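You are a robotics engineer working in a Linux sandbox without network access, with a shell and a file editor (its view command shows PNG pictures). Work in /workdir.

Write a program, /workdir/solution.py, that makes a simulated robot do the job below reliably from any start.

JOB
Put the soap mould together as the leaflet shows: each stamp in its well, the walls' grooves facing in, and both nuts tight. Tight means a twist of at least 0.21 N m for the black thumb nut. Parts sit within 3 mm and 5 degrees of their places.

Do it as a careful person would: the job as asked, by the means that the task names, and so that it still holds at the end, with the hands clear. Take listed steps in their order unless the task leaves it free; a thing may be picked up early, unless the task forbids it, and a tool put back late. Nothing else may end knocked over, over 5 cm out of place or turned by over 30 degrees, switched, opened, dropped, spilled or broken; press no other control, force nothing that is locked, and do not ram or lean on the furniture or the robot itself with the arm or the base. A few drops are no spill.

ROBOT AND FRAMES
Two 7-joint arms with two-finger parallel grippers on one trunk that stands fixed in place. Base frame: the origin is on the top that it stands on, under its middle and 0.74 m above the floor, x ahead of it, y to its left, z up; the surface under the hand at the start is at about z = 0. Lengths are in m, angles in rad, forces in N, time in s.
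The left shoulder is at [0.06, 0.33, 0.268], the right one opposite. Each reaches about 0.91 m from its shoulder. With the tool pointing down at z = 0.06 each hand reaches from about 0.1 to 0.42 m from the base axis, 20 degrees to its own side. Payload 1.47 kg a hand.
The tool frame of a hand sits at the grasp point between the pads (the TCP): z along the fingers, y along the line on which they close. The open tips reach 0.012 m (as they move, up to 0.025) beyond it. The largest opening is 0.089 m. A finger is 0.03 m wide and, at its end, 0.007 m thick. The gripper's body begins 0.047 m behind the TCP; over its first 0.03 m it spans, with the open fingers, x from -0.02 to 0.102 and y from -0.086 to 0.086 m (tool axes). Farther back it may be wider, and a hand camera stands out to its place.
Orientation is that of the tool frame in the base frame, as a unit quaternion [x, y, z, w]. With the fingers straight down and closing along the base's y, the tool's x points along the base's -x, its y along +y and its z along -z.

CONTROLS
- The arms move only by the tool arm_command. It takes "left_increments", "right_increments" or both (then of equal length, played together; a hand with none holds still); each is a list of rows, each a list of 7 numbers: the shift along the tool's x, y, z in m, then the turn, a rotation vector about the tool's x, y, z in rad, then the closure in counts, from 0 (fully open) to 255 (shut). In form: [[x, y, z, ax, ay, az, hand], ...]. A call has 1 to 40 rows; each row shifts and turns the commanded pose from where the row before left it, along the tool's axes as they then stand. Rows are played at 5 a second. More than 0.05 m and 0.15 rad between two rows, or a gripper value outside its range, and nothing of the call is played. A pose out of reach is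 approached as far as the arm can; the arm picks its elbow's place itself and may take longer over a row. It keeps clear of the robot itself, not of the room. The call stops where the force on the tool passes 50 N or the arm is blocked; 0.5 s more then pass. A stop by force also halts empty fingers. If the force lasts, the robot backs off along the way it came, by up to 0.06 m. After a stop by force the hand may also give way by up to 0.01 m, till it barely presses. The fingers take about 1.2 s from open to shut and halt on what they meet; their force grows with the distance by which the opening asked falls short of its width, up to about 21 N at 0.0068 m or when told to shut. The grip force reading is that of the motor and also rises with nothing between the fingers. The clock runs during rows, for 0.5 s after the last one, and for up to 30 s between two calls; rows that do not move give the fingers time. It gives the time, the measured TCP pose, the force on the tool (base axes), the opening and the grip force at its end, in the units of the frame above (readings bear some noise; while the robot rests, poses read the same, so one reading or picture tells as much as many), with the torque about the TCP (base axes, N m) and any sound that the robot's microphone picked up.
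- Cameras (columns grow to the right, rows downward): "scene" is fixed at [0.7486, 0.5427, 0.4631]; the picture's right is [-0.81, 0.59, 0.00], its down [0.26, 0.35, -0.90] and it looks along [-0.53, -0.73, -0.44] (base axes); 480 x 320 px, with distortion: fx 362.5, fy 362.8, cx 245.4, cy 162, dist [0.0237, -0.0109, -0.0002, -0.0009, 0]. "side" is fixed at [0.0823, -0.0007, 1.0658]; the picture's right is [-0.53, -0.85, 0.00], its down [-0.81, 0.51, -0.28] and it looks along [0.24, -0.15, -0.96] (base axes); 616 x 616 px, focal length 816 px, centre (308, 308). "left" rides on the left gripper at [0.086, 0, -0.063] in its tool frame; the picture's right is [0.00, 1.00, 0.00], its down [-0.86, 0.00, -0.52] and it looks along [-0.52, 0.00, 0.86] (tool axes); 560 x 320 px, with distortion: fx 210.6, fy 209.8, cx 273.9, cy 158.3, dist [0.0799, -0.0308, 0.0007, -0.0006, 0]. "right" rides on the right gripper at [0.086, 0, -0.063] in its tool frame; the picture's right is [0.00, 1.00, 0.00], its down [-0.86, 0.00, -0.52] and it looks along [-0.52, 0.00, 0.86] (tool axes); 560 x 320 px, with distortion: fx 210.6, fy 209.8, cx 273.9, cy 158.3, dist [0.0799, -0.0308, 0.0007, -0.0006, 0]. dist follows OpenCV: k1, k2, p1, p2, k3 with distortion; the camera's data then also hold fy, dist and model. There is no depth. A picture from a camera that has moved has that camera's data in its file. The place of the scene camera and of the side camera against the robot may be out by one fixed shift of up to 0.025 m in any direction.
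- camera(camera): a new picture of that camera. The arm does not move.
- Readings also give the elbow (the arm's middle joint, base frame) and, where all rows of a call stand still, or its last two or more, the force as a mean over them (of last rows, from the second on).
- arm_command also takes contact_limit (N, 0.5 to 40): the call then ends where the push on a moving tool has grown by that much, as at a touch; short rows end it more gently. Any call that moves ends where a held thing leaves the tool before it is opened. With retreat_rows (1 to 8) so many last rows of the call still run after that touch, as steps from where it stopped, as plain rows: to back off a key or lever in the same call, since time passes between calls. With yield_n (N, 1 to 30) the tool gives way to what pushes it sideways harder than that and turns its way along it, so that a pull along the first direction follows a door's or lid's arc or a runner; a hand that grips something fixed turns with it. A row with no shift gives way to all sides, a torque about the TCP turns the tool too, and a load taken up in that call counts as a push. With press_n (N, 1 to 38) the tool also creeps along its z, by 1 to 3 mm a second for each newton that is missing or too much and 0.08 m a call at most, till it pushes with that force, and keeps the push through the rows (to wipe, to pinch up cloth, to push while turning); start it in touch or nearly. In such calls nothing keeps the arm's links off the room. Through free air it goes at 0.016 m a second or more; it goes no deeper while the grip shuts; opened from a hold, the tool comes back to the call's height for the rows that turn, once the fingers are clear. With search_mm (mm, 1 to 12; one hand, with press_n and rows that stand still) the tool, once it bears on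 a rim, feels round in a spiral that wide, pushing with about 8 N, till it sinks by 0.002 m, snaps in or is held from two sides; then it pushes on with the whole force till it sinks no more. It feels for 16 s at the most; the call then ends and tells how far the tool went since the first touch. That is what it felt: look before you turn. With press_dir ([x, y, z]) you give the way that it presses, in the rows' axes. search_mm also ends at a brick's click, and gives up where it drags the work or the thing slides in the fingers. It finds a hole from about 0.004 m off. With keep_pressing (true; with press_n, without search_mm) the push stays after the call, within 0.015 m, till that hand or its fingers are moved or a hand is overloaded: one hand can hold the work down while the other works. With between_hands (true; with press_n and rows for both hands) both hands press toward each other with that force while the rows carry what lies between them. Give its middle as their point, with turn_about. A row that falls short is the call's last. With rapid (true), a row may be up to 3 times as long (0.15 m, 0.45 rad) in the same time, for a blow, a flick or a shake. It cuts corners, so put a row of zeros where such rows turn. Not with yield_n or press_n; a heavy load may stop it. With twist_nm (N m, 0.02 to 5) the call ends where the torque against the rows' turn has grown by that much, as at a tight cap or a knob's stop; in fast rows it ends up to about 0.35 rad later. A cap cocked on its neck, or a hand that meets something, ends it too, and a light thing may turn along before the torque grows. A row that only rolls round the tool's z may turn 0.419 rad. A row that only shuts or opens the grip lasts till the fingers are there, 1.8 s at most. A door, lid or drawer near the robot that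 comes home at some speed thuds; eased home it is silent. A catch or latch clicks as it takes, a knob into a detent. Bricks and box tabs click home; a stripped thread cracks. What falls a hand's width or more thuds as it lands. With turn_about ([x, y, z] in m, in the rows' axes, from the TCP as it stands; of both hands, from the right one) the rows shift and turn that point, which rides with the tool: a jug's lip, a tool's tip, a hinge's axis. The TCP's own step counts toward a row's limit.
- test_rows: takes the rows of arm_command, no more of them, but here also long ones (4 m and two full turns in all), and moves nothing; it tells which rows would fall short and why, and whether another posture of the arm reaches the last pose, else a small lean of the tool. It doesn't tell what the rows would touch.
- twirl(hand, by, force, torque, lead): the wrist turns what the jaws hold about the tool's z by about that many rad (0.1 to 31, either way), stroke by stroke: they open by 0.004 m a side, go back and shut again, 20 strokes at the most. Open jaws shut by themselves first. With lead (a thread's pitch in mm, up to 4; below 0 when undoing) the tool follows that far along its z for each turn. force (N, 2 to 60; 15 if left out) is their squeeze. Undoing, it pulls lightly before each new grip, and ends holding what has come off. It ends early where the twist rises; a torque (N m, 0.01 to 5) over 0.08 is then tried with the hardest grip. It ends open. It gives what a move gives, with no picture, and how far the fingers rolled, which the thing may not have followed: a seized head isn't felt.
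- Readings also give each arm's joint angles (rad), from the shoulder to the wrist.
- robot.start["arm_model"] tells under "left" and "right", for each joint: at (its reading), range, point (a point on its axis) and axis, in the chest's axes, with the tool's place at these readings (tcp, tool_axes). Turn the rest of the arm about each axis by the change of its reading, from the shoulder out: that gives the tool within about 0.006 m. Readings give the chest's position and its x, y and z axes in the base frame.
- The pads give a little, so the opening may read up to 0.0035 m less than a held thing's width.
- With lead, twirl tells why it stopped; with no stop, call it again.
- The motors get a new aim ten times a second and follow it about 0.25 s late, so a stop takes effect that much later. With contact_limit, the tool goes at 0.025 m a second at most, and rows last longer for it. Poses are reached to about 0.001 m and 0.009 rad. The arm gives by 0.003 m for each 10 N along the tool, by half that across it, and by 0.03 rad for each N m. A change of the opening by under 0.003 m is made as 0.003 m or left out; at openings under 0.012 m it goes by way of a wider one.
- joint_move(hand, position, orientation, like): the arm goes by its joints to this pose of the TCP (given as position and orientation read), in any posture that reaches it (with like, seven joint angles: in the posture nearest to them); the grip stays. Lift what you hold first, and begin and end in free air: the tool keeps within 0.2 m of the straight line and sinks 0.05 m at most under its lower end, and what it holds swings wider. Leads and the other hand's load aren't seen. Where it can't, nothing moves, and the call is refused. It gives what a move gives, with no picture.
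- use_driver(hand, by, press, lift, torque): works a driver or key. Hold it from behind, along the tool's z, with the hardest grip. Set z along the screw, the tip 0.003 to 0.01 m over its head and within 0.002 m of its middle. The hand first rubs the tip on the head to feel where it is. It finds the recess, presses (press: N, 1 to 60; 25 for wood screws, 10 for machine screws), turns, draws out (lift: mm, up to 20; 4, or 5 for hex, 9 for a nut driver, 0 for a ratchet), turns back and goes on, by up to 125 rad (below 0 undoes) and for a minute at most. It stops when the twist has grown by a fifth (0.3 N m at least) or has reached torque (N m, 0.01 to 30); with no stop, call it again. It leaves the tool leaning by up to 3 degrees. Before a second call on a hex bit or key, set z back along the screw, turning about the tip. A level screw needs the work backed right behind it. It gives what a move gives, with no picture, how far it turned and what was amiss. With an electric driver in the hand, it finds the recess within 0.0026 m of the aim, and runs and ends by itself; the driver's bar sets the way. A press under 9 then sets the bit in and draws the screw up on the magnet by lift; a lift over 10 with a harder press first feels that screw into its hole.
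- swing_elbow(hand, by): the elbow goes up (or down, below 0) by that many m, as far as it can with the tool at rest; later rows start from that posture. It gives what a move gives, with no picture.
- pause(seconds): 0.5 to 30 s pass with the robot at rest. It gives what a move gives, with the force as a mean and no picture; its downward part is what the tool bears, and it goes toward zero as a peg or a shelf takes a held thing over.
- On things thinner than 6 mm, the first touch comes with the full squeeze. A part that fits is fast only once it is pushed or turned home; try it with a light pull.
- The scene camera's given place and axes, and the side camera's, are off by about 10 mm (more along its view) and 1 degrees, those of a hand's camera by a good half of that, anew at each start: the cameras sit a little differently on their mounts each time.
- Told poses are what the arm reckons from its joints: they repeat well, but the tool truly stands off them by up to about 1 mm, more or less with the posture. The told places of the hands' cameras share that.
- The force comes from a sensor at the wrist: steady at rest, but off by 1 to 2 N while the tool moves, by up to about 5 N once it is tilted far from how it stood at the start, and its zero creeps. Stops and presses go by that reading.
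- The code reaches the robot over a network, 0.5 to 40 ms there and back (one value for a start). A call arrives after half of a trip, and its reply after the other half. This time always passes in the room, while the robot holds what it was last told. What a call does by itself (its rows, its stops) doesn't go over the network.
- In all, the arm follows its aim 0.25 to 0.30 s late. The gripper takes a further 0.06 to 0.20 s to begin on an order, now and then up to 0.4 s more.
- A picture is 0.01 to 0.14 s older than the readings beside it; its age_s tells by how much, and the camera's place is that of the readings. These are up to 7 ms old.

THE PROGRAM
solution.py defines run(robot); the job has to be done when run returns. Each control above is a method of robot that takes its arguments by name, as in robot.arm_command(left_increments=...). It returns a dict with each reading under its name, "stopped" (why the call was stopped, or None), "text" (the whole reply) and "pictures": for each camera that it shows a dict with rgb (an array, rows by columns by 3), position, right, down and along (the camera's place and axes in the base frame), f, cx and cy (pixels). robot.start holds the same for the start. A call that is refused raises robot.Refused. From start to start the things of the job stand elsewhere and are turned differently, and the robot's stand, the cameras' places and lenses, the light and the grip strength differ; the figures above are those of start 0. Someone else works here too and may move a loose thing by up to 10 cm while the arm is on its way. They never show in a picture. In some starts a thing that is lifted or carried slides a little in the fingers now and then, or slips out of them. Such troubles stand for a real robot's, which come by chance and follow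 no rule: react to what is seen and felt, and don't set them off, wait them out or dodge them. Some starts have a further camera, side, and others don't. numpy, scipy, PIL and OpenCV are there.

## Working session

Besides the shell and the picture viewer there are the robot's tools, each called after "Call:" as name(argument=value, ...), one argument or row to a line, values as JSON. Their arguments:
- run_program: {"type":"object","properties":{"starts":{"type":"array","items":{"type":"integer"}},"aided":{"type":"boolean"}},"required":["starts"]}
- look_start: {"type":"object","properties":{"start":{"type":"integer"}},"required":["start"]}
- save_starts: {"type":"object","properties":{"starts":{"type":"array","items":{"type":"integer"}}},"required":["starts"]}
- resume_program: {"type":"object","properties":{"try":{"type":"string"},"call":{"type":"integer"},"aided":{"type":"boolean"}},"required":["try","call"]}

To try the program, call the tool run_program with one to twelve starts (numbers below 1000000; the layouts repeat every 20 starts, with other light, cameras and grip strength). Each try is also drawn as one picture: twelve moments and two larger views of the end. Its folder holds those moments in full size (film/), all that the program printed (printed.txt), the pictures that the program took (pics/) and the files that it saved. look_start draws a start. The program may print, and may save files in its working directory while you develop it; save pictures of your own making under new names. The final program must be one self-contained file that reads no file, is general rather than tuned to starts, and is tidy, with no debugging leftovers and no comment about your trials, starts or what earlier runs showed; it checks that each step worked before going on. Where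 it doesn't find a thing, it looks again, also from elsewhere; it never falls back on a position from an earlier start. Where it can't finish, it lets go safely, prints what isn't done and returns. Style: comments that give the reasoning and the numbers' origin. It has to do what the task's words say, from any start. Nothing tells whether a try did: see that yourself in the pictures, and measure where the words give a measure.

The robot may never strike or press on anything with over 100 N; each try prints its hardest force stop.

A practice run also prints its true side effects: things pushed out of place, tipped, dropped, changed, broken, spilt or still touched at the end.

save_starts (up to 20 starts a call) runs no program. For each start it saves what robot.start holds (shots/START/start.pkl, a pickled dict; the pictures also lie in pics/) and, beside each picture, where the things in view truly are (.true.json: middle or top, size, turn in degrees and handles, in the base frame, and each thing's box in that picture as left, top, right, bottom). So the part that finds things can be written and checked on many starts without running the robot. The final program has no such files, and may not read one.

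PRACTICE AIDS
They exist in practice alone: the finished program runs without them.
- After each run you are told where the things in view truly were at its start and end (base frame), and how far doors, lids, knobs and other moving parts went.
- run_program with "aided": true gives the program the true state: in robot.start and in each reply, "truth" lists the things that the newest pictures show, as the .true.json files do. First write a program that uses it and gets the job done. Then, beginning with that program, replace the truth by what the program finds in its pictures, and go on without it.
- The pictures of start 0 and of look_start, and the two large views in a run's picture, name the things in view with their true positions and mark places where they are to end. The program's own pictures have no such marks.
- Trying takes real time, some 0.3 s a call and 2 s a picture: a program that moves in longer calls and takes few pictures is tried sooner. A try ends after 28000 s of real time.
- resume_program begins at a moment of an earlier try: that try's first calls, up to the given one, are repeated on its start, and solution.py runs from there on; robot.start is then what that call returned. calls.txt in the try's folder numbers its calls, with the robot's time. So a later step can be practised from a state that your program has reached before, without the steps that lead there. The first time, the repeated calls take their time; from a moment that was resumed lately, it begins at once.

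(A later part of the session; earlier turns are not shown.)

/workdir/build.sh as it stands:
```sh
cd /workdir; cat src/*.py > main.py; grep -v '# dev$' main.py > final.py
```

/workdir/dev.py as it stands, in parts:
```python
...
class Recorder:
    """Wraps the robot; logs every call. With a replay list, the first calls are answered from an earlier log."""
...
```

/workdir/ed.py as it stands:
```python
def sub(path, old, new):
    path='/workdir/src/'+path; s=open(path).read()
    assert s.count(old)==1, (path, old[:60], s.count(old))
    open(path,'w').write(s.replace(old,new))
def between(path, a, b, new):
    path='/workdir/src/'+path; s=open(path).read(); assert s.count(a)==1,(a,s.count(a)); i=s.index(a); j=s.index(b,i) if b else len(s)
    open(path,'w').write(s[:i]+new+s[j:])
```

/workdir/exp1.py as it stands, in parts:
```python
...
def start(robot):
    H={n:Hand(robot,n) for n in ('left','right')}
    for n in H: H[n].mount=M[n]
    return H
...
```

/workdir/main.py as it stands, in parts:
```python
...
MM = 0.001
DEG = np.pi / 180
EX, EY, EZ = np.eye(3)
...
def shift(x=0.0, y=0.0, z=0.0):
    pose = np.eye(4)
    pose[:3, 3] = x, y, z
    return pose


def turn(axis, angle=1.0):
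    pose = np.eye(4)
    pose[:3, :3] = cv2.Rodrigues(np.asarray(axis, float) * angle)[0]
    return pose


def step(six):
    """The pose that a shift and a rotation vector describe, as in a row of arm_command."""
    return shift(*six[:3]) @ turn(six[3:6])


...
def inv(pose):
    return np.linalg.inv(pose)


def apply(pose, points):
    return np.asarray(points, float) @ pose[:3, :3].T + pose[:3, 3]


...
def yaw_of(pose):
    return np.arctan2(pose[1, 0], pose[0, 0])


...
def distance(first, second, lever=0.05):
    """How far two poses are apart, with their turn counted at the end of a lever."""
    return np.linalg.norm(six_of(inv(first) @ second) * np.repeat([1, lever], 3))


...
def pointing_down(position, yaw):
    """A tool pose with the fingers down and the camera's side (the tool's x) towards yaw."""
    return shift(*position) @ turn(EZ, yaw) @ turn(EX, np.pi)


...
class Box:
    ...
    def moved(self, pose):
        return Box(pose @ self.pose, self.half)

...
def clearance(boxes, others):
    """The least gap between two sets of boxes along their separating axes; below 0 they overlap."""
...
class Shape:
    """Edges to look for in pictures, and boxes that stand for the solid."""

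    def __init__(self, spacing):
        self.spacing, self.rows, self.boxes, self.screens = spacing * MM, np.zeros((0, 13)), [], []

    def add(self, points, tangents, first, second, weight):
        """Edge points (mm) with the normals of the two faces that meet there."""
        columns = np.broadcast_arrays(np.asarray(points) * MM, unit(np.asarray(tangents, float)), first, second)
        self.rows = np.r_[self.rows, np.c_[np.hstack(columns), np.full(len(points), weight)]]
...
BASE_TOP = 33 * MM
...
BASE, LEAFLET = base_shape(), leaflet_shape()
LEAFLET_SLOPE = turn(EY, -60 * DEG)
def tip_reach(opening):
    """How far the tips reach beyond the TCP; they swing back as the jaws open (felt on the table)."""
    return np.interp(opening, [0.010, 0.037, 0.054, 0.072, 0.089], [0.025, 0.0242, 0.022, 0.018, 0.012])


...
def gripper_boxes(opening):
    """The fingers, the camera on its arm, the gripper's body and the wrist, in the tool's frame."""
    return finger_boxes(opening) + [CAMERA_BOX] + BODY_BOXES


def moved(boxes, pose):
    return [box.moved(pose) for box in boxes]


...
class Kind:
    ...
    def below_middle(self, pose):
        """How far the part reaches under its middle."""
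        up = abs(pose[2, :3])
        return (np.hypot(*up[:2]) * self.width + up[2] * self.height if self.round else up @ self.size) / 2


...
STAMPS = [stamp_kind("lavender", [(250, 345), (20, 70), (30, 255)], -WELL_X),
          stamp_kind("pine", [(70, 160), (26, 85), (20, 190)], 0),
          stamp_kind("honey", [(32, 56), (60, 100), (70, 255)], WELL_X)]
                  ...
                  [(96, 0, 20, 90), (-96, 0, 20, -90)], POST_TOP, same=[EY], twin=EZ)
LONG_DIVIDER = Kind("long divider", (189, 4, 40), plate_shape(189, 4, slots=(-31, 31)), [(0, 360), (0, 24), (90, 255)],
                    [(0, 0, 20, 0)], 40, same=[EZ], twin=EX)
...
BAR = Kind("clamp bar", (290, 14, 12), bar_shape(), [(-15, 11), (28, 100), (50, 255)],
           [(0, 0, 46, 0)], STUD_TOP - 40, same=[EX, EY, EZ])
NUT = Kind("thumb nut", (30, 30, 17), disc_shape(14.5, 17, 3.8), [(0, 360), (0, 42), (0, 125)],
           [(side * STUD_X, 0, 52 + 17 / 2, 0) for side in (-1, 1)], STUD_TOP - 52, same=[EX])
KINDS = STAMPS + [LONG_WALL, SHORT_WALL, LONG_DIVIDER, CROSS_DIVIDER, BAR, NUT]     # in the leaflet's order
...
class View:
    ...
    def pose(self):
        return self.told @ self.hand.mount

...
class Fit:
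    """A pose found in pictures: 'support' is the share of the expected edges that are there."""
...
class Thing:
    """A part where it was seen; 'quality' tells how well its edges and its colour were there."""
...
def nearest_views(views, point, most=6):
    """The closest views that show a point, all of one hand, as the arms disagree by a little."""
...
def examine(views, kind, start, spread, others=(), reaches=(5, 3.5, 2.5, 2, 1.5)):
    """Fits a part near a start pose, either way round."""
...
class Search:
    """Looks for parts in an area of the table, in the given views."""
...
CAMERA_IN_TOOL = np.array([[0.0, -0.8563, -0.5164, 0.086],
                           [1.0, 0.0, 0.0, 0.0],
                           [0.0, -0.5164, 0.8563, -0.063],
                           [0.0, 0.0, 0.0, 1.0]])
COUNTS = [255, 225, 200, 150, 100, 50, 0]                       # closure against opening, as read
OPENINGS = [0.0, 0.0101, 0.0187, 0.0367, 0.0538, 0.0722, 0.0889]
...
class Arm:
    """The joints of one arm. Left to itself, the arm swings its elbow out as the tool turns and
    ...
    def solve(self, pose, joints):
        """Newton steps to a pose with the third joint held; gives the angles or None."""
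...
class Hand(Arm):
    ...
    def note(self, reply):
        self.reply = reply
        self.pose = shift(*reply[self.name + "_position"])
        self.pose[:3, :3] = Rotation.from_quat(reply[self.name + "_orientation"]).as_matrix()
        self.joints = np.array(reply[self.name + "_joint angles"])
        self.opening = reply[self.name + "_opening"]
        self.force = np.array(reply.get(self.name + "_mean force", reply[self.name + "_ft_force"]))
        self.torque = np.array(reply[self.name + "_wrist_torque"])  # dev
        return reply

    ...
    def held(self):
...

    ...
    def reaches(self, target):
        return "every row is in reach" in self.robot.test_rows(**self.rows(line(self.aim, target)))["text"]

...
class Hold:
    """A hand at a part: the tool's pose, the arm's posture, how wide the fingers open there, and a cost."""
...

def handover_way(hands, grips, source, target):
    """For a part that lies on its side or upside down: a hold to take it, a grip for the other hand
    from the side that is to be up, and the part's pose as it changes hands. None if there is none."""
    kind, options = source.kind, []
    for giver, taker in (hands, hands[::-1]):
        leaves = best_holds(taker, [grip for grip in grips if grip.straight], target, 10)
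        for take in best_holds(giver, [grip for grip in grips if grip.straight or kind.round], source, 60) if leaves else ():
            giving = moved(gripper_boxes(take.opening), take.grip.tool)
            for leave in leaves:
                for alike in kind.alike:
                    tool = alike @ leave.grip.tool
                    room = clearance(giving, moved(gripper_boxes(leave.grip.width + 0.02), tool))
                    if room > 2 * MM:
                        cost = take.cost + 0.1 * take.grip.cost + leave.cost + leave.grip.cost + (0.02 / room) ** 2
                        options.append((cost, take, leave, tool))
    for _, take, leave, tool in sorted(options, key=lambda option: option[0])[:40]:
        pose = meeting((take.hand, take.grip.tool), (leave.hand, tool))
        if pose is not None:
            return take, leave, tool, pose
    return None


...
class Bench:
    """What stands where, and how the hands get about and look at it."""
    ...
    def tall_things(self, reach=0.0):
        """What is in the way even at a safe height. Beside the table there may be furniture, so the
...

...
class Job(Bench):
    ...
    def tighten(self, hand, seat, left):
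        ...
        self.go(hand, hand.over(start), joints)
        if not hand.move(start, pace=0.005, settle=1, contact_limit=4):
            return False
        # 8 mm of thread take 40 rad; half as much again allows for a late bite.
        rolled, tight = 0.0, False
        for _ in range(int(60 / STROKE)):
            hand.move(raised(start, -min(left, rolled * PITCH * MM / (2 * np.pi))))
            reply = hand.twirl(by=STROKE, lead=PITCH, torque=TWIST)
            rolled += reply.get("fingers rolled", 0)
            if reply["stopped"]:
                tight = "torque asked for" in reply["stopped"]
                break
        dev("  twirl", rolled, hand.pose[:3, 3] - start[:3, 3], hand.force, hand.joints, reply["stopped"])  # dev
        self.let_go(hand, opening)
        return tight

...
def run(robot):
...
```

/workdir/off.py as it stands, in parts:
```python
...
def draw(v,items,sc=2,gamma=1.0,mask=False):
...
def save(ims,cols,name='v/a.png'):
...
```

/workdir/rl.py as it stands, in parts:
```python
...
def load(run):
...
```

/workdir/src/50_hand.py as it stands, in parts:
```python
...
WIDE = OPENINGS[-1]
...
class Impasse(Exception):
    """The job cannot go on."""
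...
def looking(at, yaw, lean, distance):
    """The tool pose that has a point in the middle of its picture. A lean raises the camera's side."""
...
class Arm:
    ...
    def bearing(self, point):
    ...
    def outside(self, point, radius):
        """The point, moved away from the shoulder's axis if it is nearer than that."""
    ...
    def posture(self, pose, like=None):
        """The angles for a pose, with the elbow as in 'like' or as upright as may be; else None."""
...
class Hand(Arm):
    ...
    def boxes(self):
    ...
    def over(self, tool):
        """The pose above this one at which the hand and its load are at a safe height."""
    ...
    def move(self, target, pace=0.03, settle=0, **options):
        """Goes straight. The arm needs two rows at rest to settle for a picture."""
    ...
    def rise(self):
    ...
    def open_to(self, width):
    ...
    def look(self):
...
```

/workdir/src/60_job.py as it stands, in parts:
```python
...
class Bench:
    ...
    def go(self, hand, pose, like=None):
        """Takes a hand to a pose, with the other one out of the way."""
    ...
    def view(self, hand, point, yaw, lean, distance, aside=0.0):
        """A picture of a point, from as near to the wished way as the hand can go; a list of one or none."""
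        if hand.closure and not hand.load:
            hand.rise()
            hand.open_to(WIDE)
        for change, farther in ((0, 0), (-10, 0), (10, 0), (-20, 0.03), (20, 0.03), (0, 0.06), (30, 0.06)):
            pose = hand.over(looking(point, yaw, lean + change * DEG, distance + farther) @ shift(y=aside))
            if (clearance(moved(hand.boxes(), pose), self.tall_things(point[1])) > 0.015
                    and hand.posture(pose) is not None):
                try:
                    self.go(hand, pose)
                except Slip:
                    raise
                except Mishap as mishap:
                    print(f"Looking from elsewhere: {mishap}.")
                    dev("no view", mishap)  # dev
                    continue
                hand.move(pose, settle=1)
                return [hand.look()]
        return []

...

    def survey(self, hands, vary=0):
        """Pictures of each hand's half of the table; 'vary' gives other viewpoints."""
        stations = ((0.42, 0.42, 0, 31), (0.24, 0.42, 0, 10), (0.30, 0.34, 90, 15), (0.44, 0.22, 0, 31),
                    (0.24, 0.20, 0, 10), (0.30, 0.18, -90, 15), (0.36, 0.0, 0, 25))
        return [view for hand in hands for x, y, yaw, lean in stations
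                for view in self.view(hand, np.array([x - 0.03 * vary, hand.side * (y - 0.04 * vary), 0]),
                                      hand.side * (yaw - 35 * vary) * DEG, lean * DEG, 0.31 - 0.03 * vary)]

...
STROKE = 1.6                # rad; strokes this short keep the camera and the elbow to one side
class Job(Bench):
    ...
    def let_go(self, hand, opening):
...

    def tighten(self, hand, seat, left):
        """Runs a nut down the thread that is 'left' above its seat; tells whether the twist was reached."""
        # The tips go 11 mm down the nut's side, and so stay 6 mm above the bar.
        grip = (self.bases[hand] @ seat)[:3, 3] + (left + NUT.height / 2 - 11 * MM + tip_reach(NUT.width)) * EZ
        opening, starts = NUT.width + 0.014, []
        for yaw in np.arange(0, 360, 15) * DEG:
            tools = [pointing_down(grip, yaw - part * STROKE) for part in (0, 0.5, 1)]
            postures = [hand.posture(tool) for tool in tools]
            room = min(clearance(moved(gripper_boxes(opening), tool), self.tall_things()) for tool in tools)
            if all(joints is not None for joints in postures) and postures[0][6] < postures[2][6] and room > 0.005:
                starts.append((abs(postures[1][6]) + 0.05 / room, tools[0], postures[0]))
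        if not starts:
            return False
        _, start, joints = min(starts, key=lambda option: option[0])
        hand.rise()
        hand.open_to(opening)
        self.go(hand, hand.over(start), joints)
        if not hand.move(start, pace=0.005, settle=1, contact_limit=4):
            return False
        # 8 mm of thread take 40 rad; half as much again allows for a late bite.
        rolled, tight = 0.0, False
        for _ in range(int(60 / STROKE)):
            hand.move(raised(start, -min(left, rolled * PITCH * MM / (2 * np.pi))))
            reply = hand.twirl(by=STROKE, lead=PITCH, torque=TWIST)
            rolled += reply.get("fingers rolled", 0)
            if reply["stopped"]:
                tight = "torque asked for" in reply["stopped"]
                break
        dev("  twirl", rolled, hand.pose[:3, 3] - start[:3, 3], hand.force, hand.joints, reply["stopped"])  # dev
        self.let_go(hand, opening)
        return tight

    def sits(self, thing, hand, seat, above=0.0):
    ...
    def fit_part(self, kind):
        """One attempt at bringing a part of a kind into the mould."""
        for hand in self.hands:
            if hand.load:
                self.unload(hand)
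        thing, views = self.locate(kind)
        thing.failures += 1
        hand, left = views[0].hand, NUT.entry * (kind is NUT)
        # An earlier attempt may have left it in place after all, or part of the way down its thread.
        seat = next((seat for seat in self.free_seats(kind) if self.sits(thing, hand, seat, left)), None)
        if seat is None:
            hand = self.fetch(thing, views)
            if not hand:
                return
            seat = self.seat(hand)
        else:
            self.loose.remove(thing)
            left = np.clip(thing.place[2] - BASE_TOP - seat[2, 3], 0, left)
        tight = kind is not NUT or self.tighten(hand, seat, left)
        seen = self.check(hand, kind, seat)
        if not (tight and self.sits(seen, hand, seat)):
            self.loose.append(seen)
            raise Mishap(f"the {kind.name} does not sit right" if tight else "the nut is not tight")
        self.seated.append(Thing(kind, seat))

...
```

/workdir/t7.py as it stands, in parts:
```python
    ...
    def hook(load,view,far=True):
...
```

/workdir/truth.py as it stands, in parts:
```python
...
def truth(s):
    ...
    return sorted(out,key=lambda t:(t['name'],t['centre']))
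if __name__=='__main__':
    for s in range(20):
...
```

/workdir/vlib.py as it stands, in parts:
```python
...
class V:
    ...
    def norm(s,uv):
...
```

```bash
cd /workdir && cat > mock.py <<'E'
# Kinematic mock of the robot with perfect vision: exercises the planner and the job's logic.
import main, dev, pickle, sys, time
from main import *
from truth import truth
np.set_printoptions(suppress=True,precision=2,linewidth=170)
class Body:
    def __init__(s,kind,pose): s.kind,s.pose,s.held,s.seat=kind,pose,{},None
def layout(n):
    T=truth(n); b=[t for t in T if 'base' in t['name']][0]
    B=shift(*b['centre'][:2],BASE_TOP)@turn(EZ,b['yaw']*DEG); B=B@turn(EZ,np.pi*(B[1,0]>0))
    ld=[t for t in T if 'long div' in t['name']][0]['centre']
    L=shift((0.51 if ld[0]>0.31 else 0.46)+0.074,round((ld[1]-0.3)/0.05)*0.05-0.005,0.134)@LEAFLET_SLOPE
    out=[]
    for t in T:
        k=NUT if 'nut' in t['name'] else next((k for k in KINDS if k.name==t['name']),None)
        if k:
            p=shift(*t['centre'])@turn(EZ,t['yaw']*DEG)
            if t['tilt']:
                if k.round: p=shift(*t['centre'])@turn(EZ,np.pi/2*(t['centre'][0]>0.49))@turn(EX,t['tilt']*DEG)
                else: p=p@turn(EX if t['tilt']>10 else EY,t['tilt']*DEG)
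            elif k.round: p=shift(*t['centre'])
            out.append(Body(k,p))
    if sum(b.kind is NUT for b in out)<2:
        nut=[b for b in out if b.kind is NUT][0]; boxes=[x for b in out for x in moved(b.kind.shape.boxes,b.pose)]+moved(BASE.boxes,B)
        for a in range(0,360,30):
            p=shift(*nut.pose[:2,3]+0.06*np.array([np.cos(a*DEG),np.sin(a*DEG)]),0.0085)
            if clearance(moved(NUT.shape.boxes,p),boxes)>0.015: break
        out.append(Body(NUT,p))
    return B,L,out
class Mock:
    class Refused(Exception): pass
    def __init__(s,n):
        s.start=pickle.load(open(f'/workdir/shots/{n}/start.pkl','rb')); s.B,s.L,s.bodies=layout(n); s.H={}
        for name in ('left','right'):
            a=Arm(s.start,name); a.pose=shift(*s.start[name+'_position']); a.pose[:3,:3]=Rotation.from_quat(s.start[name+'_orientation']).as_matrix()
            a.q=np.array(s.start[name+'_joint angles']); a.open=0.0889; s.H[name]=a; a.name=name
        s.hook=None; s.notes=[]
    def reply(s,stopped=None,**kw):
        r=dict(stopped=stopped,text=str(stopped),t=0,pictures={},**kw)
        for n,a in s.H.items():
            r.update({n+'_position':a.pose[:3,3].tolist(),n+'_orientation':Rotation.from_matrix(a.pose[:3,:3]).as_quat().tolist(),n+'_joint angles':a.q.tolist(),n+'_opening':a.open,n+'_ft_force':[0,0,0],n+'_wrist_torque':[0,0,0]})
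        return r
    def put(s,a,pose):
        a.pose=pose
        for b in s.bodies:
            if a.name in b.held: b.pose=pose@b.held[a.name]
    def floor(s,b):
        loc=inv(s.B)@b.pose
        for seat in b.kind.seats:
            if np.linalg.norm((loc-seat)[:2,3])<0.003 and abs(loc[2,2])>0.99: return BASE_TOP+seat[2,3]+NUT.entry*(b.kind is NUT and not b.seat)
        return b.kind.below_middle(b.pose)+(BASE_TOP if (abs(loc[:2,3])<[.148,.076]).all() else 0)
    def grip(s,a,c):
        w=np.interp(-c,-np.array(COUNTS),OPENINGS) if False else np.interp(c,COUNTS[::-1],OPENINGS[::-1])
        for b in s.bodies:
            if a.name in b.held:
                if w>a.open+1e-3:
                    del b.held[a.name]
                    if not b.held: s.settle(b)
                else: return
        if c==255 and a.open>0:
            for b in s.bodies:
                tip=apply(a.pose,[0,0,0.018]); 
                if clearance([Box(shift(*tip),[0.005]*3)],moved(b.kind.shape.boxes,b.pose))<0:
                    y=abs((inv(b.pose)@a.pose)[:3,1]); a.open=b.kind.width if b.kind.round and y[2]<0.7 else b.kind.size[y.argmax()]
                    b.held[a.name]=inv(a.pose)@b.pose; return
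        a.open=w
    def settle(s,b):
        if b.kind.round and abs(b.pose[2,2])>0.55: b.pose=shift(*b.pose[:3,3])
        b.pose=shift(z=s.floor(b)-b.pose[2,3])@b.pose
    def arm_command(s,contact_limit=None,**kw):
        (key,rows),=kw.items(); a=s.H[key.split('_')[0]]
        assert 1<=len(rows)<=40
        for r in rows:
            if np.linalg.norm(r[:3])>0.05 or np.linalg.norm(r[3:6])>0.15: raise AssertionError('row too long')
            new=a.pose@step(r[:6])
            for b in s.bodies:
                if a.name in b.held and contact_limit and new[2,3]<a.pose[2,3]-1e-5 and (new@b.held[a.name])[2,3]<s.floor(b)-1e-4:
                    return s.reply("touch; row's line")
            s.put(a,new); s.grip(a,r[6])
            q=a.solve(a.pose,a.q)
            if q is not None: a.q=q
            s.collide(a)
            if s.hook and s.hook(s,a): return s.reply('the held thing left the tool')
        return s.reply()
    def collide(s,a):
        mine=moved(gripper_boxes(a.open),a.pose)
        for b in s.bodies:
            if not b.held and np.linalg.norm((b.pose-a.pose)[:3,3])<0.3 and clearance(mine,moved(b.kind.shape.boxes,b.pose))<-0.002: s.note(f'{a.name} hits {b.kind.name}')
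        for o in s.H.values():
            if o is not a and clearance(mine,moved(gripper_boxes(o.open),o.pose))<0: s.note('hands collide')
    def note(s,t):
        if t not in s.notes: s.notes.append(t); dev.dev('NOTE',t)
    def test_rows(s,**kw): return {'text':'every row is in reach'}
    def joint_move(s,hand,position,orientation,like):
        a=s.H[hand]; p=shift(*position); p[:3,:3]=Rotation.from_quat(orientation).as_matrix(); s.put(a,p); a.q=np.array(like); s.collide(a); return s.reply()
    def twirl(s,hand,by,**kw):
        a=s.H[hand]; st=None
        for b in s.bodies:
            if b.kind is NUT and np.linalg.norm((b.pose-a.pose)[:3,3])<0.03:
                low=BASE_TOP+NUT.seats[0][2,3]; b.seat=True; b.pose=shift(z=-by*1.25e-3/2/np.pi)@b.pose
                if b.pose[2,3]<low: st='the twist at the wrist rose to the torque asked for'
        return s.reply(st,**{'fingers rolled':by})
    def camera(s,camera):
        c=s.H[camera].pose@CAMERA_IN_TOOL
        return {'pictures':{camera:dict(rgb=np.full((320,560,3),100,np.uint8),right=c[:3,0],down=c[:3,1],along=c[:3,2],f=210,cx=280,cy=160)}}
def patch(M):
    def fit(views,shape,start,spread,reaches=(5,),others=(),mount_of=None,motions=()):
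        if not views: return Fit(start,0,0)
        if shape is BASE: cands=[M.B,M.B@turn(EZ,np.pi)]
        else: cands=[b.pose@al for b in M.bodies if b.kind.shape is shape for al in b.kind.alike if np.linalg.norm((b.pose-start)[:3,3])<0.02 ]
        best=min(cands,key=lambda p:distance(p,start),default=None)
        if best is not None and shape is not BASE and len(shape.boxes)==3 and shape is not BAR.shape:
            n=best[:3,2]*np.sign(best[:3,2]@start[:3,2]); p=start.copy(); p[:3,3]=best[:3,3]
            p[:3,:3]=Rotation.align_vectors([n],[start[:3,2]])[0].as_matrix()@start[:3,:3]; best=p
        if best is None or distance(best,start)>0.012: return Fit(start,0.1,60)
        return Fit(best,0.8,60)
    main.fit=fit; main.colour_share=lambda views,kind,pose,others=(): float(any(b.kind is kind and np.linalg.norm((b.pose-pose)[:3,3])<0.01 for b in M.bodies))
    main.find_base=lambda views,others=(): Fit(M.B,0.8,200); main.calibrate=lambda h,v,b: Fit(M.B,0.8,200); main.find_leaflet=lambda v: M.L
    def find(self,kind,count,others):
        a=self.area
        return [Thing(kind,b.pose.copy(),0.8) for b in M.bodies if b.kind is kind and not b.held and a[0]<b.pose[0,3]<a[1] and a[2]<b.pose[1,3]<a[3]
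                and clearance(moved(kind.shape.boxes,b.pose),others)>-0.003][:count]
    Search.find=find
def play(n,prepare=None,verbose=False):
    M=Mock(n); patch(M)
    if prepare: prepare(M)
    lines=[]
    def log(*a):
        l=' '.join(dev.fmt(x) for x in a)
        if verbose or l.split()[0] in ('MISHAP','spare','handover','NOTE','no'): print('  ',r.n,l[:230])
    main.dev=dev.dev=log; r=dev.Recorder(M,write=False); t=time.time(); main.run(r)
    bad=[b.kind.name for b in M.bodies if min(np.linalg.norm((M.B@q-b.pose)[:3,3]) for q in b.kind.seats)>0.003]
    print(n,'calls',r.n,'bad',bad,round(time.time()-t),'s',flush=True)
if __name__=='__main__':
    for n in sys.argv[1:]: play(int(n))
E
export OMP_NUM_THREADS=1 OPENBLAS_NUM_THREADS=1; timeout 500 python mock.py 0 7
```

```text
Traceback (most recent call last):
  File "/workdir/mock.py", line 135, in <module>
    for n in sys.argv[1:]: play(int(n))
                           ~~~~^^^^^^^^
  File "/workdir/mock.py", line 131, in play
    main.dev=dev.dev=log; r=dev.Recorder(M,write=False); t=time.time(); main.run(r)
                            ^^^^^^^^^^^^
AttributeError: 'function' object has no attribute 'Recorder'
```

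```bash
cd /workdir && sed -i 's/^import main, dev, pickle, sys, time/import main, pickle, sys, time/; s/^from truth import truth/from truth import truth\nimport dev/' mock.py && export OMP_NUM_THREADS=1 OPENBLAS_NUM_THREADS=1; timeout 500 python mock.py 0 7
```

```text
The mould is together and both nuts are tight.
0 calls 778 bad [] 13 s
   378 handover short wall right <41.0 20.0 -0.0|r90.0 p-0.0 y0.0> <-14.0 0.0 -27.0|r-0.0 p0.0 y180.0> <360.0 0.0 230.0|r135.0 p-0.0 y0.0>
The mould is together and both nuts are tight.
7 calls 792 bad [] 8 s
```

```bash
cd /workdir && export OMP_NUM_THREADS=1 OPENBLAS_NUM_THREADS=1; (timeout 560 python mock.py 1 2 3 4 5 6 8 9 10 > a.txt 2>&1 &  timeout 560 python mock.py 11 12 13 14 15 16 17 18 19 > b.txt 2>&1; wait); cat a.txt b.txt | grep -v "^The mould is"
```

```text
1 calls 774 bad [] 14 s
2 calls 777 bad [] 9 s
3 calls 778 bad [] 17 s
Giving up: a clamp bar is nowhere to be seen. Not fitted: 1 x clamp bar, 2 x thumb nut.
4 calls 685 bad ['thumb nut', 'clamp bar', 'thumb nut'] 8 s
Giving up: a lavender stamp is nowhere to be seen. Not fitted: 1 x lavender stamp, 2 x pine stamp, 2 x honey stamp, 2 x long wall, 2 x short wall, 1 x long divider, 2 x cross divider, 1 x clamp bar, 2 x thumb nut.
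5 calls 247 bad ['thumb nut', 'clamp bar', 'cross divider', 'cross divider', 'honey stamp', 'honey stamp', 'lavender stamp', 'long divider', 'long wall', 'long wall', 'pine stamp', 'pine stamp', 'short wall', 'short wall', 'thumb nut'] 2 s
6 calls 776 bad [] 8 s
8 calls 776 bad [] 13 s
9 calls 781 bad [] 14 s
10 calls 775 bad [] 18 s
Trying again: the nut is not tight.
   720 MISHAP the nut is not tight 
Trying again: the nut is not tight.
   734 MISHAP the nut is not tight 
Trying again: the nut is not tight.
   748 MISHAP the nut is not tight 
Trying again: the nut is not tight.
   762 MISHAP the nut is not tight 
Trying again: the nut is not tight.
   776 MISHAP the nut is not tight 
Trying again: the nut is not tight.
   790 MISHAP the nut is not tight 
Trying again: the nut is not tight.
   804 MISHAP the nut is not tight 
Trying again: the nut is not tight.
   818 MISHAP the nut is not tight 
Trying again: the nut is not tight.
   832 MISHAP the nut is not tight 
Trying again: the nut is not tight.
   846 MISHAP the nut is not tight 
Trying again: the nut is not tight.
   860 MISHAP the nut is not tight 
Trying again: the nut is not tight.
   874 MISHAP the nut is not tight 
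Trying again: the nut is not tight.
   888 MISHAP the nut is not tight 
Trying again: the nut is not tight.
   902 MISHAP the nut is not tight 
Trying again: the nut is not tight.
   916 MISHAP the nut is not tight 
Giving up: a thumb nut could not be fitted. Not fitted: 1 x thumb nut.
11 calls 917 bad ['thumb nut'] 28 s
Giving up: a lavender stamp is nowhere to be seen. Not fitted: 1 x lavender stamp, 2 x pine stamp, 2 x honey stamp, 2 x long wall, 2 x short wall, 1 x long divider, 2 x cross divider, 1 x clamp bar, 2 x thumb nut.
12 calls 247 bad ['thumb nut', 'clamp bar', 'cross divider', 'cross divider', 'honey stamp', 'honey stamp', 'lavender stamp', 'long divider', 'long wall', 'long wall', 'pine stamp', 'pine stamp', 'short wall', 'short wall', 'thumb nut'] 2 s
13 calls 770 bad [] 8 s
Giving up: a clamp bar is nowhere to be seen. Not fitted: 1 x clamp bar, 2 x thumb nut.
14 calls 686 bad ['thumb nut', 'clamp bar', 'thumb nut'] 13 s
15 calls 778 bad [] 12 s
   416 handover short wall left <41.0 22.5 -0.0|r90.0 p-0.0 y0.0> <-14.0 -0.0 27.0|r180.0 p-0.0 y180.0> <360.0 0.0 230.0|r45.0 p-0.0 y0.0>
Giving up: a thumb nut is nowhere to be seen. Not fitted: 1 x thumb nut.
16 calls 828 bad ['thumb nut'] 13 s
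Looking from elsewhere: the right hand has no way to [ 0.21 -0.51  0.14].
   77 no view the right hand has no way to [ 0.21 -0.51  0.14]
17 calls 778 bad [] 11 s
Giving up: a lavender stamp is nowhere to be seen. Not fitted: 1 x lavender stamp, 2 x pine stamp, 2 x honey stamp, 2 x long wall, 2 x short wall, 1 x long divider, 2 x cross divider, 1 x clamp bar, 2 x thumb nut.
18 calls 247 bad ['thumb nut', 'clamp bar', 'cross divider', 'cross divider', 'honey stamp', 'honey stamp', 'lavender stamp', 'long divider', 'long wall', 'long wall', 'pine stamp', 'pine stamp', 'short wall', 'short wall', 'thumb nut'] 2 s
Looking from elsewhere: the right hand has no way to [ 0.23 -0.51  0.14].
   79 no view the right hand has no way to [ 0.23 -0.51  0.14]
19 calls 819 bad [] 13 s
```

```bash
cd /workdir && export OMP_NUM_THREADS=1 OPENBLAS_NUM_THREADS=1; python - <<'E'
from mock import *
for n,k in ((4,BAR),(14,BAR),(5,STAMPS[0]),(12,STAMPS[0]),(18,STAMPS[0]),(16,NUT),(11,NUT)):
    B,L,bs=layout(n); print(n,'base',dev.fmt(B),'leaflet',dev.fmt(L),len(bs))
    for b in bs:
        if b.kind is k:
            bx=moved(k.shape.boxes,b.pose)
            print('   ',dev.fmt(b.pose),'base %.3f leaflet %.3f'%(clearance(bx,moved(BASE.boxes,B)),clearance(bx,moved(LEAFLET.boxes,L))),[(o.kind.name,round(clearance(bx,moved(o.kind.shape.boxes,o.pose)),4)) for o in bs if o is not b and clearance(bx,moved(o.kind.shape.boxes,o.pose))<0.002])
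for n in range(20): print(n,dev.fmt(layout(n)[0]),end='; ')
E
```

```text
4 base <358.0 -106.0 33.0|r0.0 p-0.0 y-91.0> leaflet <584.0 -105.0 134.0|r0.0 p-60.0 y0.0> 16
    <259.0 -456.0 20.0|r0.0 p6.0 y-4.0> base 0.075 leaflet 0.139 []
14 base <337.0 -185.0 33.0|r0.0 p-0.0 y-1.0> leaflet <584.0 -105.0 134.0|r0.0 p-60.0 y0.0> 16
    <263.0 -480.0 13.0|r23.0 p-0.0 y-3.0> base 0.209 leaflet 0.153 []
5 base <355.0 -10.0 33.0|r0.0 p-0.0 y-90.0> leaflet <584.0 -5.0 134.0|r0.0 p-60.0 y0.0> 16
    <209.0 -422.0 7.0|r0.0 p-0.0 y0.0> base 0.250 leaflet 0.322 []
    <229.0 -228.0 15.0|r0.0 p-0.0 y0.0> base 0.065 leaflet 0.192 []
12 base <305.0 -60.0 33.0|r0.0 p-0.0 y-90.0> leaflet <534.0 -55.0 134.0|r0.0 p-60.0 y0.0> 16
    <251.0 -480.0 7.0|r0.0 p-0.0 y0.0> base 0.236 leaflet 0.266 []
    <269.0 -312.0 15.0|r0.0 p-0.0 y0.0> base 0.067 leaflet 0.136 []
18 base <305.0 -60.0 33.0|r0.0 p-0.0 y-90.0> leaflet <534.0 -55.0 134.0|r0.0 p-60.0 y0.0> 16
    <245.0 -468.0 7.0|r0.0 p-0.0 y0.0> base 0.225 leaflet 0.261 []
    <254.0 -319.0 15.0|r0.0 p-0.0 y0.0> base 0.077 leaflet 0.152 []
16 base <281.0 -88.0 33.0|r0.0 p-0.0 y-180.0> leaflet <534.0 -55.0 134.0|r0.0 p-60.0 y0.0> 16
    <245.0 -475.0 9.0|r0.0 p-0.0 y0.0> base 0.204 leaflet 0.268 []
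    <305.0 -475.0 8.5|r0.0 p-0.0 y0.0> base 0.203 leaflet 0.232 []
11 base <274.0 -112.0 33.0|r0.0 p-0.0 y-1.0> leaflet <534.0 -55.0 134.0|r0.0 p-60.0 y0.0> 16
    <163.0 -240.0 17.0|r0.0 p-0.0 y0.0> base 0.039 leaflet 0.192 []
    <223.0 -240.0 8.5|r0.0 p-0.0 y0.0> base 0.038 leaflet 0.140 []
0 <367.0 -155.0 33.0|r0.0 p-0.0 y-88.0>; 1 <309.0 -107.0 33.0|r0.0 p-0.0 y-88.0>; 2 <310.0 -96.0 33.0|r0.0 p-0.0 y-9.0>; 3 <314.0 44.0 33.0|r0.0 p-0.0 y-95.0>; 4 <358.0 -106.0 33.0|r0.0 p-0.0 y-91.0>; 5 <355.0 -10.0 33.0|r0.0 p-0.0 y-90.0>; 6 <370.0 -10.0 33.0|r0.0 p-0.0 y-92.0>; 7 <323.0 -114.0 33.0|r0.0 p-0.0 y-168.0>; 8 <316.0 43.0 33.0|r0.0 p-0.0 y-92.0>; 9 <355.0 -10.0 33.0|r0.0 p-0.0 y-90.0>; 10 <257.0 15.0 33.0|r0.0 p-0.0 y-24.0>; 11 <274.0 -112.0 33.0|r0.0 p-0.0 y-1.0>; 12 <305.0 -60.0 33.0|r0.0 p-0.0 y-90.0>; 13 <370.0 -56.0 33.0|r0.0 p-0.0 y-91.0>; 14 <337.0 -185.0 33.0|r0.0 p-0.0 y-1.0>; 15 <328.0 -10.0 33.0|r0.0 p-0.0 y-13.0>; 16 <281.0 -88.0 33.0|r0.0 p-0.0 y-180.0>; 17 <346.0 -139.0 33.0|r0.0 p-0.0 y-1.0>; 18 <305.0 -60.0 33.0|r0.0 p-0.0 y-90.0>; 19 <355.0 -110.0 33.0|r0.0 p-0.0 y-90.0>; 
```

```bash
cd /workdir && export OMP_NUM_THREADS=1 OPENBLAS_NUM_THREADS=1; python - <<'E' 2>&1 | cut -c1-200 | tail -32
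from mock import *
import traceback
old=Bench.view
def view(self,hand,point,*a,**k):
    v=old(self,hand,point,*a,**k)
    if not v: print('NO VIEW',hand.name,point,np.round(a,2))
    return v
Bench.view=view
play(5)
E
```

```text
NO VIEW right [ 0.26 -0.46  0.01] [-1.04  0.17  0.22]
NO VIEW right [ 0.26 -0.46  0.01] [-0.06  0.17  0.22]
NO VIEW right [ 0.26 -0.46  0.01] [-1.04  0.17  0.22]
NO VIEW right [ 0.26 -0.46  0.01] [-0.06  0.17  0.22]
NO VIEW right [ 0.26 -0.46  0.01] [-1.04  0.17  0.22]
NO VIEW right [ 0.26 -0.46  0.01] [-0.06  0.17  0.22]
NO VIEW right [ 0.26 -0.46  0.01] [-1.04  0.17  0.22]
NO VIEW right [ 0.26 -0.46  0.01] [-0.06  0.17  0.22]
Giving up: a lavender stamp is nowhere to be seen. Not fitted: 1 x lavender stamp, 2 x pine stamp, 2 x honey stamp, 2 x long wall, 2 x short wall, 1 x long divider, 2 x cross divider, 1 x clamp bar, 2
5 calls 247 bad ['thumb nut', 'clamp bar', 'cross divider', 'cross divider', 'honey stamp', 'honey stamp', 'lavender stamp', 'long divider', 'long wall', 'long wall', 'pine stamp', 'pine stamp', 'shor
```

```bash
cd /workdir && export OMP_NUM_THREADS=1 OPENBLAS_NUM_THREADS=1; python - <<'E' 2>&1 | cut -c1-200 | tail -42
from mock import *
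M=Mock(5); patch(M); J=Job(M); h=J.hands[1]; J.leaflet=moved(LEAFLET.boxes,M.L)
p=np.array([.209,-.422,.007]); q=h.outside(p,0.24); print(h.shoulder,q)
for y in (-28,28,84):
  for change, farther in ((0, 0), (-10, 0), (10, 0), (-20, 0.03), (20, 0.03), (0, 0.06), (30, 0.06)):
    pose=h.over(looking(q,h.bearing(p)+y*DEG,(10+change)*DEG,0.22+farther))
    print(y,change,farther,dev.fmt(pose),'%.3f'%clearance(moved(h.boxes(),pose),J.tall_things(q[1])),h.posture(pose))
E
```

```text
[ 0.06 -0.33  0.27] [ 0.26 -0.46  0.01]
-28 0 0 <267.0 -460.8 139.6|r180.0 p-10.0 y-59.7> 0.006 [-0.5  -0.91  0.    3.04 -0.12  0.86  0.62]
-28 -10 0 <278.2 -479.9 137.1|r180.0 p-0.0 y-59.7> -0.021 [-0.6  -0.62  0.    2.86  0.    0.9   0.44]
-28 10 0 <255.7 -441.5 141.7|r180.0 p-20.0 y-59.7> 0.036 None
-28 -20 0.03 <299.0 -515.4 148.3|r180.0 p10.0 y-59.7> -0.067 [-0.7  -0.33  0.    2.6   0.07  1.05  0.3 ]
-28 20 0.03 <245.0 -423.1 159.4|r180.0 p-30.0 y-59.7> -0.003 None
-28 0 0.06 <277.9 -479.4 191.3|r180.0 p-10.0 y-59.7> -0.012 [-0.54 -0.88  0.    2.88 -0.1   0.99  0.55]
-28 30 0.06 <229.6 -396.8 180.1|r180.0 p-40.0 y-59.7> -0.012 None
28 0 0 <269.7 -456.4 139.6|r180.0 p-10.0 y-3.7> 0.012 [-0.61 -0.91  0.    3.04  0.12  0.86 -0.62]
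28 -10 0 <291.8 -457.9 137.1|r180.0 p-0.0 y-3.7> 0.010 [-0.5  -0.62  0.    2.86 -0.    0.9  -0.44]
28 10 0 <247.4 -455.0 141.7|r180.0 p-20.0 y-3.7> 0.014 [ 0.04 -1.84 -1.05  3.11 -1.08  1.51  0.08]
28 -20 0.03 <332.8 -460.5 148.3|r180.0 p10.0 y-3.7> 0.007 [-0.41 -0.33  0.    2.6  -0.07  1.05 -0.3 ]
28 20 0.03 <226.1 -453.6 159.4|r180.0 p-30.0 y-3.7> 0.008 None
28 0 0.06 <291.2 -457.8 191.3|r180.0 p-10.0 y-3.7> 0.011 [-0.57 -0.88  0.    2.88  0.1   0.99 -0.55]
28 30 0.06 <195.7 -451.7 180.1|r180.0 p-40.0 y-3.7> -0.014 None
84 0 0 <267.6 -451.8 139.6|r180.0 p-10.0 y52.3> 0.001 [-0.67 -0.75  0.    2.93  0.21  0.97 -1.71]
84 -10 0 <281.1 -434.2 137.1|r180.0 p-0.0 y52.3> 0.056 [-0.44 -0.72  0.    2.92  0.    0.94 -1.35]
84 10 0 <253.9 -469.5 141.7|r180.0 p-20.0 y52.3> -0.054 [-0.91 -0.68  0.    2.9   0.39  1.05 -2.04]
84 -20 0.03 <306.2 -401.7 148.3|r180.0 p10.0 y52.3> 0.087 [-0.16 -0.6   0.    2.81 -0.18  1.03 -0.98]
84 20 0.03 <240.9 -486.3 159.4|r180.0 p-30.0 y52.3> -0.104 [-1.13 -0.58  0.    2.79  0.49  1.23 -2.29]
84 0 0.06 <280.8 -434.7 191.3|r180.0 p-10.0 y52.3> 0.018 [-0.59 -0.83  0.    2.82  0.19  1.14 -1.59]
84 30 0.06 <222.3 -510.5 180.1|r180.0 p-40.0 y52.3> -0.158 [-1.34 -0.42  0.    2.65  0.53  1.42 -2.48]
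```

```bash
cd /workdir && python - <<'E'
from ed import *
between('60_job.py','    def view(self','    def survey(self','''    def viewpoints(self, hand, point, yaw, lean, distance, aside):
        """Poses that show a point and that the hand can take, the nearest to the wished way first."""
        obstacles = self.tall_things(point[1])
        changes = itertools.product((0, -25, 25, -50, 50), (0, -10, 10, -20, 20, 30), (0, 50), (0, 40, 80), (0, 40))
        for swing, tip, farther, ahead, inwards in sorted(changes, key=lambda change: np.abs(change) @ [2, 2, 1, 1, 1]):
            pose = hand.over(shift(ahead * MM, -hand.side * inwards * MM)
                             @ looking(point, yaw + swing * DEG, lean + tip * DEG, distance + farther * MM) @ shift(y=aside))
            right, down, along = apply(inv(pose @ CAMERA_IN_TOOL), point)
            if (abs(right) < 0.6 * along and -0.45 * along < down < 0.25 * along    # lower down are the fingers
                    and clearance(moved(hand.boxes(), pose), obstacles) > 0.015 and hand.posture(pose) is not None):
                yield pose

    def view(self, hand, point, yaw, lean, distance, aside=0.0):
        """A picture of a point, as a list of one or none."""
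        if hand.closure and not hand.load:
            hand.rise()
            hand.open_to(WIDE)
        for pose in itertools.islice(self.viewpoints(hand, point, yaw, lean, distance, aside), 5):
            try:
                self.go(hand, pose)
            except Slip:
                raise
            except Mishap as mishap:
                print(f"Looking from elsewhere: {mishap}.")
                dev("no view", mishap)  # dev
            else:
                hand.move(pose, settle=1)
                return [hand.look()]
        return []

    def inspect(self, hand, point, distance=0.22):
        """Two pictures of a place from different sides, which together tell its depth."""
        first = self.view(hand, point, hand.bearing(point) - hand.side * -28 * DEG, 10 * DEG, distance)
        yaw = yaw_of(first[0].tool) if first else hand.bearing(point)
        return first + self.view(hand, point, yaw - hand.side * 56 * DEG, 10 * DEG, distance)

''')
sub('60_job.py','hand.bearing(point) - hand.side * -28 * DEG','hand.bearing(point) + hand.side * 28 * DEG')
between('60_job.py','    def tighten(self','        hand.rise()\n        hand.open_to(opening)','''    def stroke_starts(self, seat, left, opening):
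        """The holds from which a hand can twirl a nut that is 'left' above its seat."""
        for hand, yaw in itertools.product(self.hands, np.arange(0, 360, 15) * DEG):
            # The tips go 11 mm down the nut's side, and so stay 6 mm above the bar.
            place = (self.bases[hand] @ seat)[:3, 3] + (left + NUT.height / 2 - 11 * MM + tip_reach(NUT.width)) * EZ
            tools = [pointing_down(place, yaw - part * STROKE) for part in (0, 0.5, 1)]
            room = min(clearance(moved(gripper_boxes(opening), tool), self.tall_things()) for tool in tools)
            postures = [hand.posture(tool) for tool in tools if room > 0.005]
            if postures and all(joints is not None for joints in postures) and postures[0][6] < postures[2][6]:
                cost = abs(postures[1][6]) + 0.05 / room + 6 * abs(postures[1][2]) + (hand in self.parked)
                yield Hold(hand, None, tools[0], opening, cost, postures[0])

    def tighten(self, seat, left):
        """Runs a nut down the thread that is left; gives the hand that did it and whether the twist was reached."""
        opening = NUT.width + 0.014
        hold = min(self.stroke_starts(seat, left, opening), key=lambda hold: hold.cost, default=None)
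        if not hold:
            raise Impasse("no hand can turn a nut on its stud")
        hand, start = hold.hand, hold.tool
''')
sub('60_job.py','''        self.go(hand, hand.over(start), joints)
        if not hand.move(start, pace=0.005, settle=1, contact_limit=4):
            return False
''','''        self.go(hand, hand.over(start), hold.joints)
        if not hand.move(start, pace=0.005, settle=1, contact_limit=4):
            return hand, False
''')
sub('60_job.py','''        self.let_go(hand, opening)
        return tight
''','''        self.let_go(hand, opening)
        return hand, tight
''')
sub('60_job.py','''        tight = kind is not NUT or self.tighten(hand, seat, left)
''','''        hand, tight = self.tighten(seat, left) if kind is NUT else (hand, True)
''')
E
sh build.sh; export OMP_NUM_THREADS=1 OPENBLAS_NUM_THREADS=1; (timeout 560 python mock.py 0 1 2 3 4 5 6 7 8 9 > a.txt 2>&1 &  timeout 560 python mock.py 10 11 12 13 14 15 16 17 18 19 > b.txt 2>&1; wait); cat a.txt b.txt | grep -v "^The mould is" | cut -c1-200
```

```text
0 calls 782 bad [] 15 s
1 calls 777 bad [] 15 s
2 calls 777 bad [] 10 s
3 calls 779 bad [] 18 s
4 calls 777 bad [] 12 s
5 calls 779 bad [] 13 s
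6 calls 776 bad [] 9 s
   378 handover short wall right <41.0 20.0 -0.0|r90.0 p-0.0 y0.0> <-14.0 0.0 -27.0|r-0.0 p0.0 y180.0> <360.0 0.0 230.0|r135.0 p-0.0 y0.0>
7 calls 793 bad [] 10 s
8 calls 776 bad [] 14 s
9 calls 781 bad [] 15 s
10 calls 779 bad [] 19 s
Trying again: the left hand has no way to [ 0.14 -0.11  0.15].
   717 MISHAP the left hand has no way to [ 0.14 -0.11  0.15] 
Trying again: the left hand has no way to [ 0.14 -0.11  0.15].
   771 MISHAP the left hand has no way to [ 0.14 -0.11  0.15] 
Trying again: the left hand has no way to [ 0.14 -0.11  0.15].
   824 MISHAP the left hand has no way to [ 0.14 -0.11  0.15] 
Trying again: the left hand has no way to [ 0.14 -0.11  0.15].
   877 MISHAP the left hand has no way to [ 0.14 -0.11  0.15] 
Trying again: the left hand has no way to [ 0.14 -0.11  0.15].
   930 MISHAP the left hand has no way to [ 0.14 -0.11  0.15] 
Trying again: the left hand has no way to [ 0.14 -0.11  0.15].
   983 MISHAP the left hand has no way to [ 0.14 -0.11  0.15] 
Trying again: the left hand has no way to [ 0.14 -0.11  0.15].
   1036 MISHAP the left hand has no way to [ 0.14 -0.11  0.15] 
Trying again: the left hand has no way to [ 0.14 -0.11  0.15].
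   1089 MISHAP the left hand has no way to [ 0.14 -0.11  0.15] 
Trying again: the left hand has no way to [ 0.14 -0.11  0.15].
   1142 MISHAP the left hand has no way to [ 0.14 -0.11  0.15] 
Trying again: the left hand has no way to [ 0.14 -0.11  0.15].
   1195 MISHAP the left hand has no way to [ 0.14 -0.11  0.15] 
Trying again: the left hand has no way to [ 0.14 -0.11  0.15].
   1248 MISHAP the left hand has no way to [ 0.14 -0.11  0.15] 
Trying again: the left hand has no way to [ 0.14 -0.11  0.15].
   1301 MISHAP the left hand has no way to [ 0.14 -0.11  0.15] 
Trying again: the left hand has no way to [ 0.14 -0.11  0.15].
   1354 MISHAP the left hand has no way to [ 0.14 -0.11  0.15] 
Trying again: the left hand has no way to [ 0.14 -0.11  0.15].
   1407 MISHAP the left hand has no way to [ 0.14 -0.11  0.15] 
Trying again: the left hand has no way to [ 0.14 -0.11  0.15].
   1460 MISHAP the left hand has no way to [ 0.14 -0.11  0.15] 
Giving up: a thumb nut could not be fitted. Not fitted: 1 x thumb nut.
11 calls 1461 bad ['thumb nut'] 39 s
12 calls 780 bad [] 16 s
13 calls 776 bad [] 9 s
Trying again: there is no way to take the clamp bar where it lies.
   563 MISHAP there is no way to take the clamp bar where it lies 
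Trying again: there is no way to take the clamp bar where it lies.
   569 MISHAP there is no way to take the clamp bar where it lies 
Trying again: there is no way to take the clamp bar where it lies.
   575 MISHAP there is no way to take the clamp bar where it lies 
Trying again: there is no way to take the clamp bar where it lies.
   581 MISHAP there is no way to take the clamp bar where it lies 
Trying again: there is no way to take the clamp bar where it lies.
   587 MISHAP there is no way to take the clamp bar where it lies 
Trying again: there is no way to take the clamp bar where it lies.
   593 MISHAP there is no way to take the clamp bar where it lies 
Trying again: there is no way to take the clamp bar where it lies.
   599 MISHAP there is no way to take the clamp bar where it lies 
Trying again: there is no way to take the clamp bar where it lies.
   605 MISHAP there is no way to take the clamp bar where it lies 
Giving up: a clamp bar could not be fitted. Not fitted: 1 x clamp bar, 2 x thumb nut.
14 calls 606 bad ['thumb nut', 'clamp bar', 'thumb nut'] 20 s
15 calls 777 bad [] 13 s
   415 handover short wall left <41.0 22.5 -0.0|r90.0 p-0.0 y0.0> <-14.0 -0.0 27.0|r180.0 p-0.0 y180.0> <360.0 0.0 230.0|r45.0 p-0.0 y0.0>
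16 calls 793 bad [] 15 s
Looking from elsewhere: the right hand has no way to [ 0.21 -0.51  0.14].
   77 no view the right hand has no way to [ 0.21 -0.51  0.14]
17 calls 778 bad [] 11 s
18 calls 783 bad [] 17 s
Looking from elsewhere: the right hand has no way to [ 0.23 -0.51  0.14].
   79 no view the right hand has no way to [ 0.23 -0.51  0.14]
19 calls 778 bad [] 13 s
```

```bash
cd /workdir && cat ds.py; cat t4.py; export OMP_NUM_THREADS=1; python - <<'E'
from truth import truth
for s in (4,14): print([t for t in truth(s) if 'bar' in t['name']])
from ds import *
views,B,T=load(34)
p=np.array([.263,-.48,.013]); vs=nearest_views(views,p,4)
S=Search(views,(0.05,0.5,-0.62,-0.36)); f=S.find(BAR,1,[]); print([(dev.fmt(t.pose),t.quality) for t in f])
for r in (-23,0,23):
    t=examine(nearest_views(views,p),BAR,shift(*p)@turn(EZ,-3*DEG)@turn(EX,r*DEG),[4*MM]*3+[4*DEG]*3); print(r,dev.fmt(t.pose),t.quality)
save([draw(v,[(BAR.shape,f[0].pose)] if i==1 else [],2,0.7) for i,v in enumerate(vs[:4])],2)
E
```

```text
from off import *
import pickle,os
from truth import truth
def load(s):
    log,H,V=views_of(f'runs/015_start{s}')
    M,B=pickle.load(open(f'runs/015_start{s}/mount.pkl','rb'))
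    for n in H: H[n].mount=M[n]
    views=V['left']+V['right']
    for v in views: v.mask_fingers()
    return views,levelled(B,BASE_TOP),truth(s%20)
from ds import *
import sys
def desc(th,T):
    nm='black thumb nut' if th.kind is NUT else th.kind.name
    tr=[t for t in T if t['name']==nm]
    d=[np.linalg.norm(th.place-t['centre']) for t in tr]; i=int(np.argmin(d))
    s=f"q{th.quality:.2f}"
    if d[i]>0.01: return s+f"?{(th.place*1000).round().astype(int)}T{th.tilt/DEG:.0f}"
    s+=f" e{d[i]*1000:.1f}"
    if tr[i]['tilt'] or th.tilt>2*DEG: s+=f" T{th.tilt/DEG:.0f}/{tr[i]['tilt']}"
    if not th.kind.round:
        dy=wrap(yaw_of(th.pose)-tr[i]['yaw']*DEG)/DEG
        if th.kind not in (LONG_WALL,SHORT_WALL): dy=(dy+90)%180-90
        if abs(dy)>1: s+=f" Y{dy:.0f}"
        if th.kind in (LONG_DIVIDER,CROSS_DIVIDER) and th.pose[2,2]<0: s+=' FLIP'
    return s
if __name__=='__main__':
  for s in map(int,sys.argv[1:]):
    views,B,T=load(s); t=time.time()
    L=find_leaflet(views)
    print('==',s,'leaflet',ps(L),round(time.time()-t,1))
    others=[b.moved(B) for b in BASE.boxes]+[b.moved(L) for b in LEAFLET.boxes]
    S=Search(views); line=''
    for kind in KINDS:
        f=S.find(kind,len(kind.seats),others)
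        rest=[x.quality for x in S.found if all(np.linalg.norm(x.place-y.place)>0.008 for y in f)]
        line+=f"{kind.name[:8]}: "+', '.join(desc(x,T) for x in f)+f" (next {max(rest,default=0):.2f}) | "
        others+=[b for x in f for b in x.boxes()]
    print(line,round(time.time()-t,1))
[{'name': 'clamp bar', 'centre': [0.259, -0.456, 0.02], 'size': [0.29, 0.026, 0.012], 'yaw': -4.0, 'tilt': 6, 'foot_top_z': [0.0, 0.041]}]
[{'name': 'clamp bar', 'centre': [0.263, -0.48, 0.013], 'size': [0.29, 0.026, 0.012], 'yaw': -3.0, 'tilt': 23, 'foot_top_z': [0.0, 0.027]}]
[('<262.4 -479.6 12.8|r-19.9 p-1.2 y177.3>', np.float64(0.699028469942728))]
-23 <262.3 -479.5 11.8|r-31.5 p0.8 y-2.8> 0.48912631658347655
0 <262.4 -479.6 12.8|r19.8 p1.2 y-2.7> 0.6968586766966788
23 <262.4 -479.2 13.7|r24.0 p1.1 y-2.7> 0.703301228158445
```

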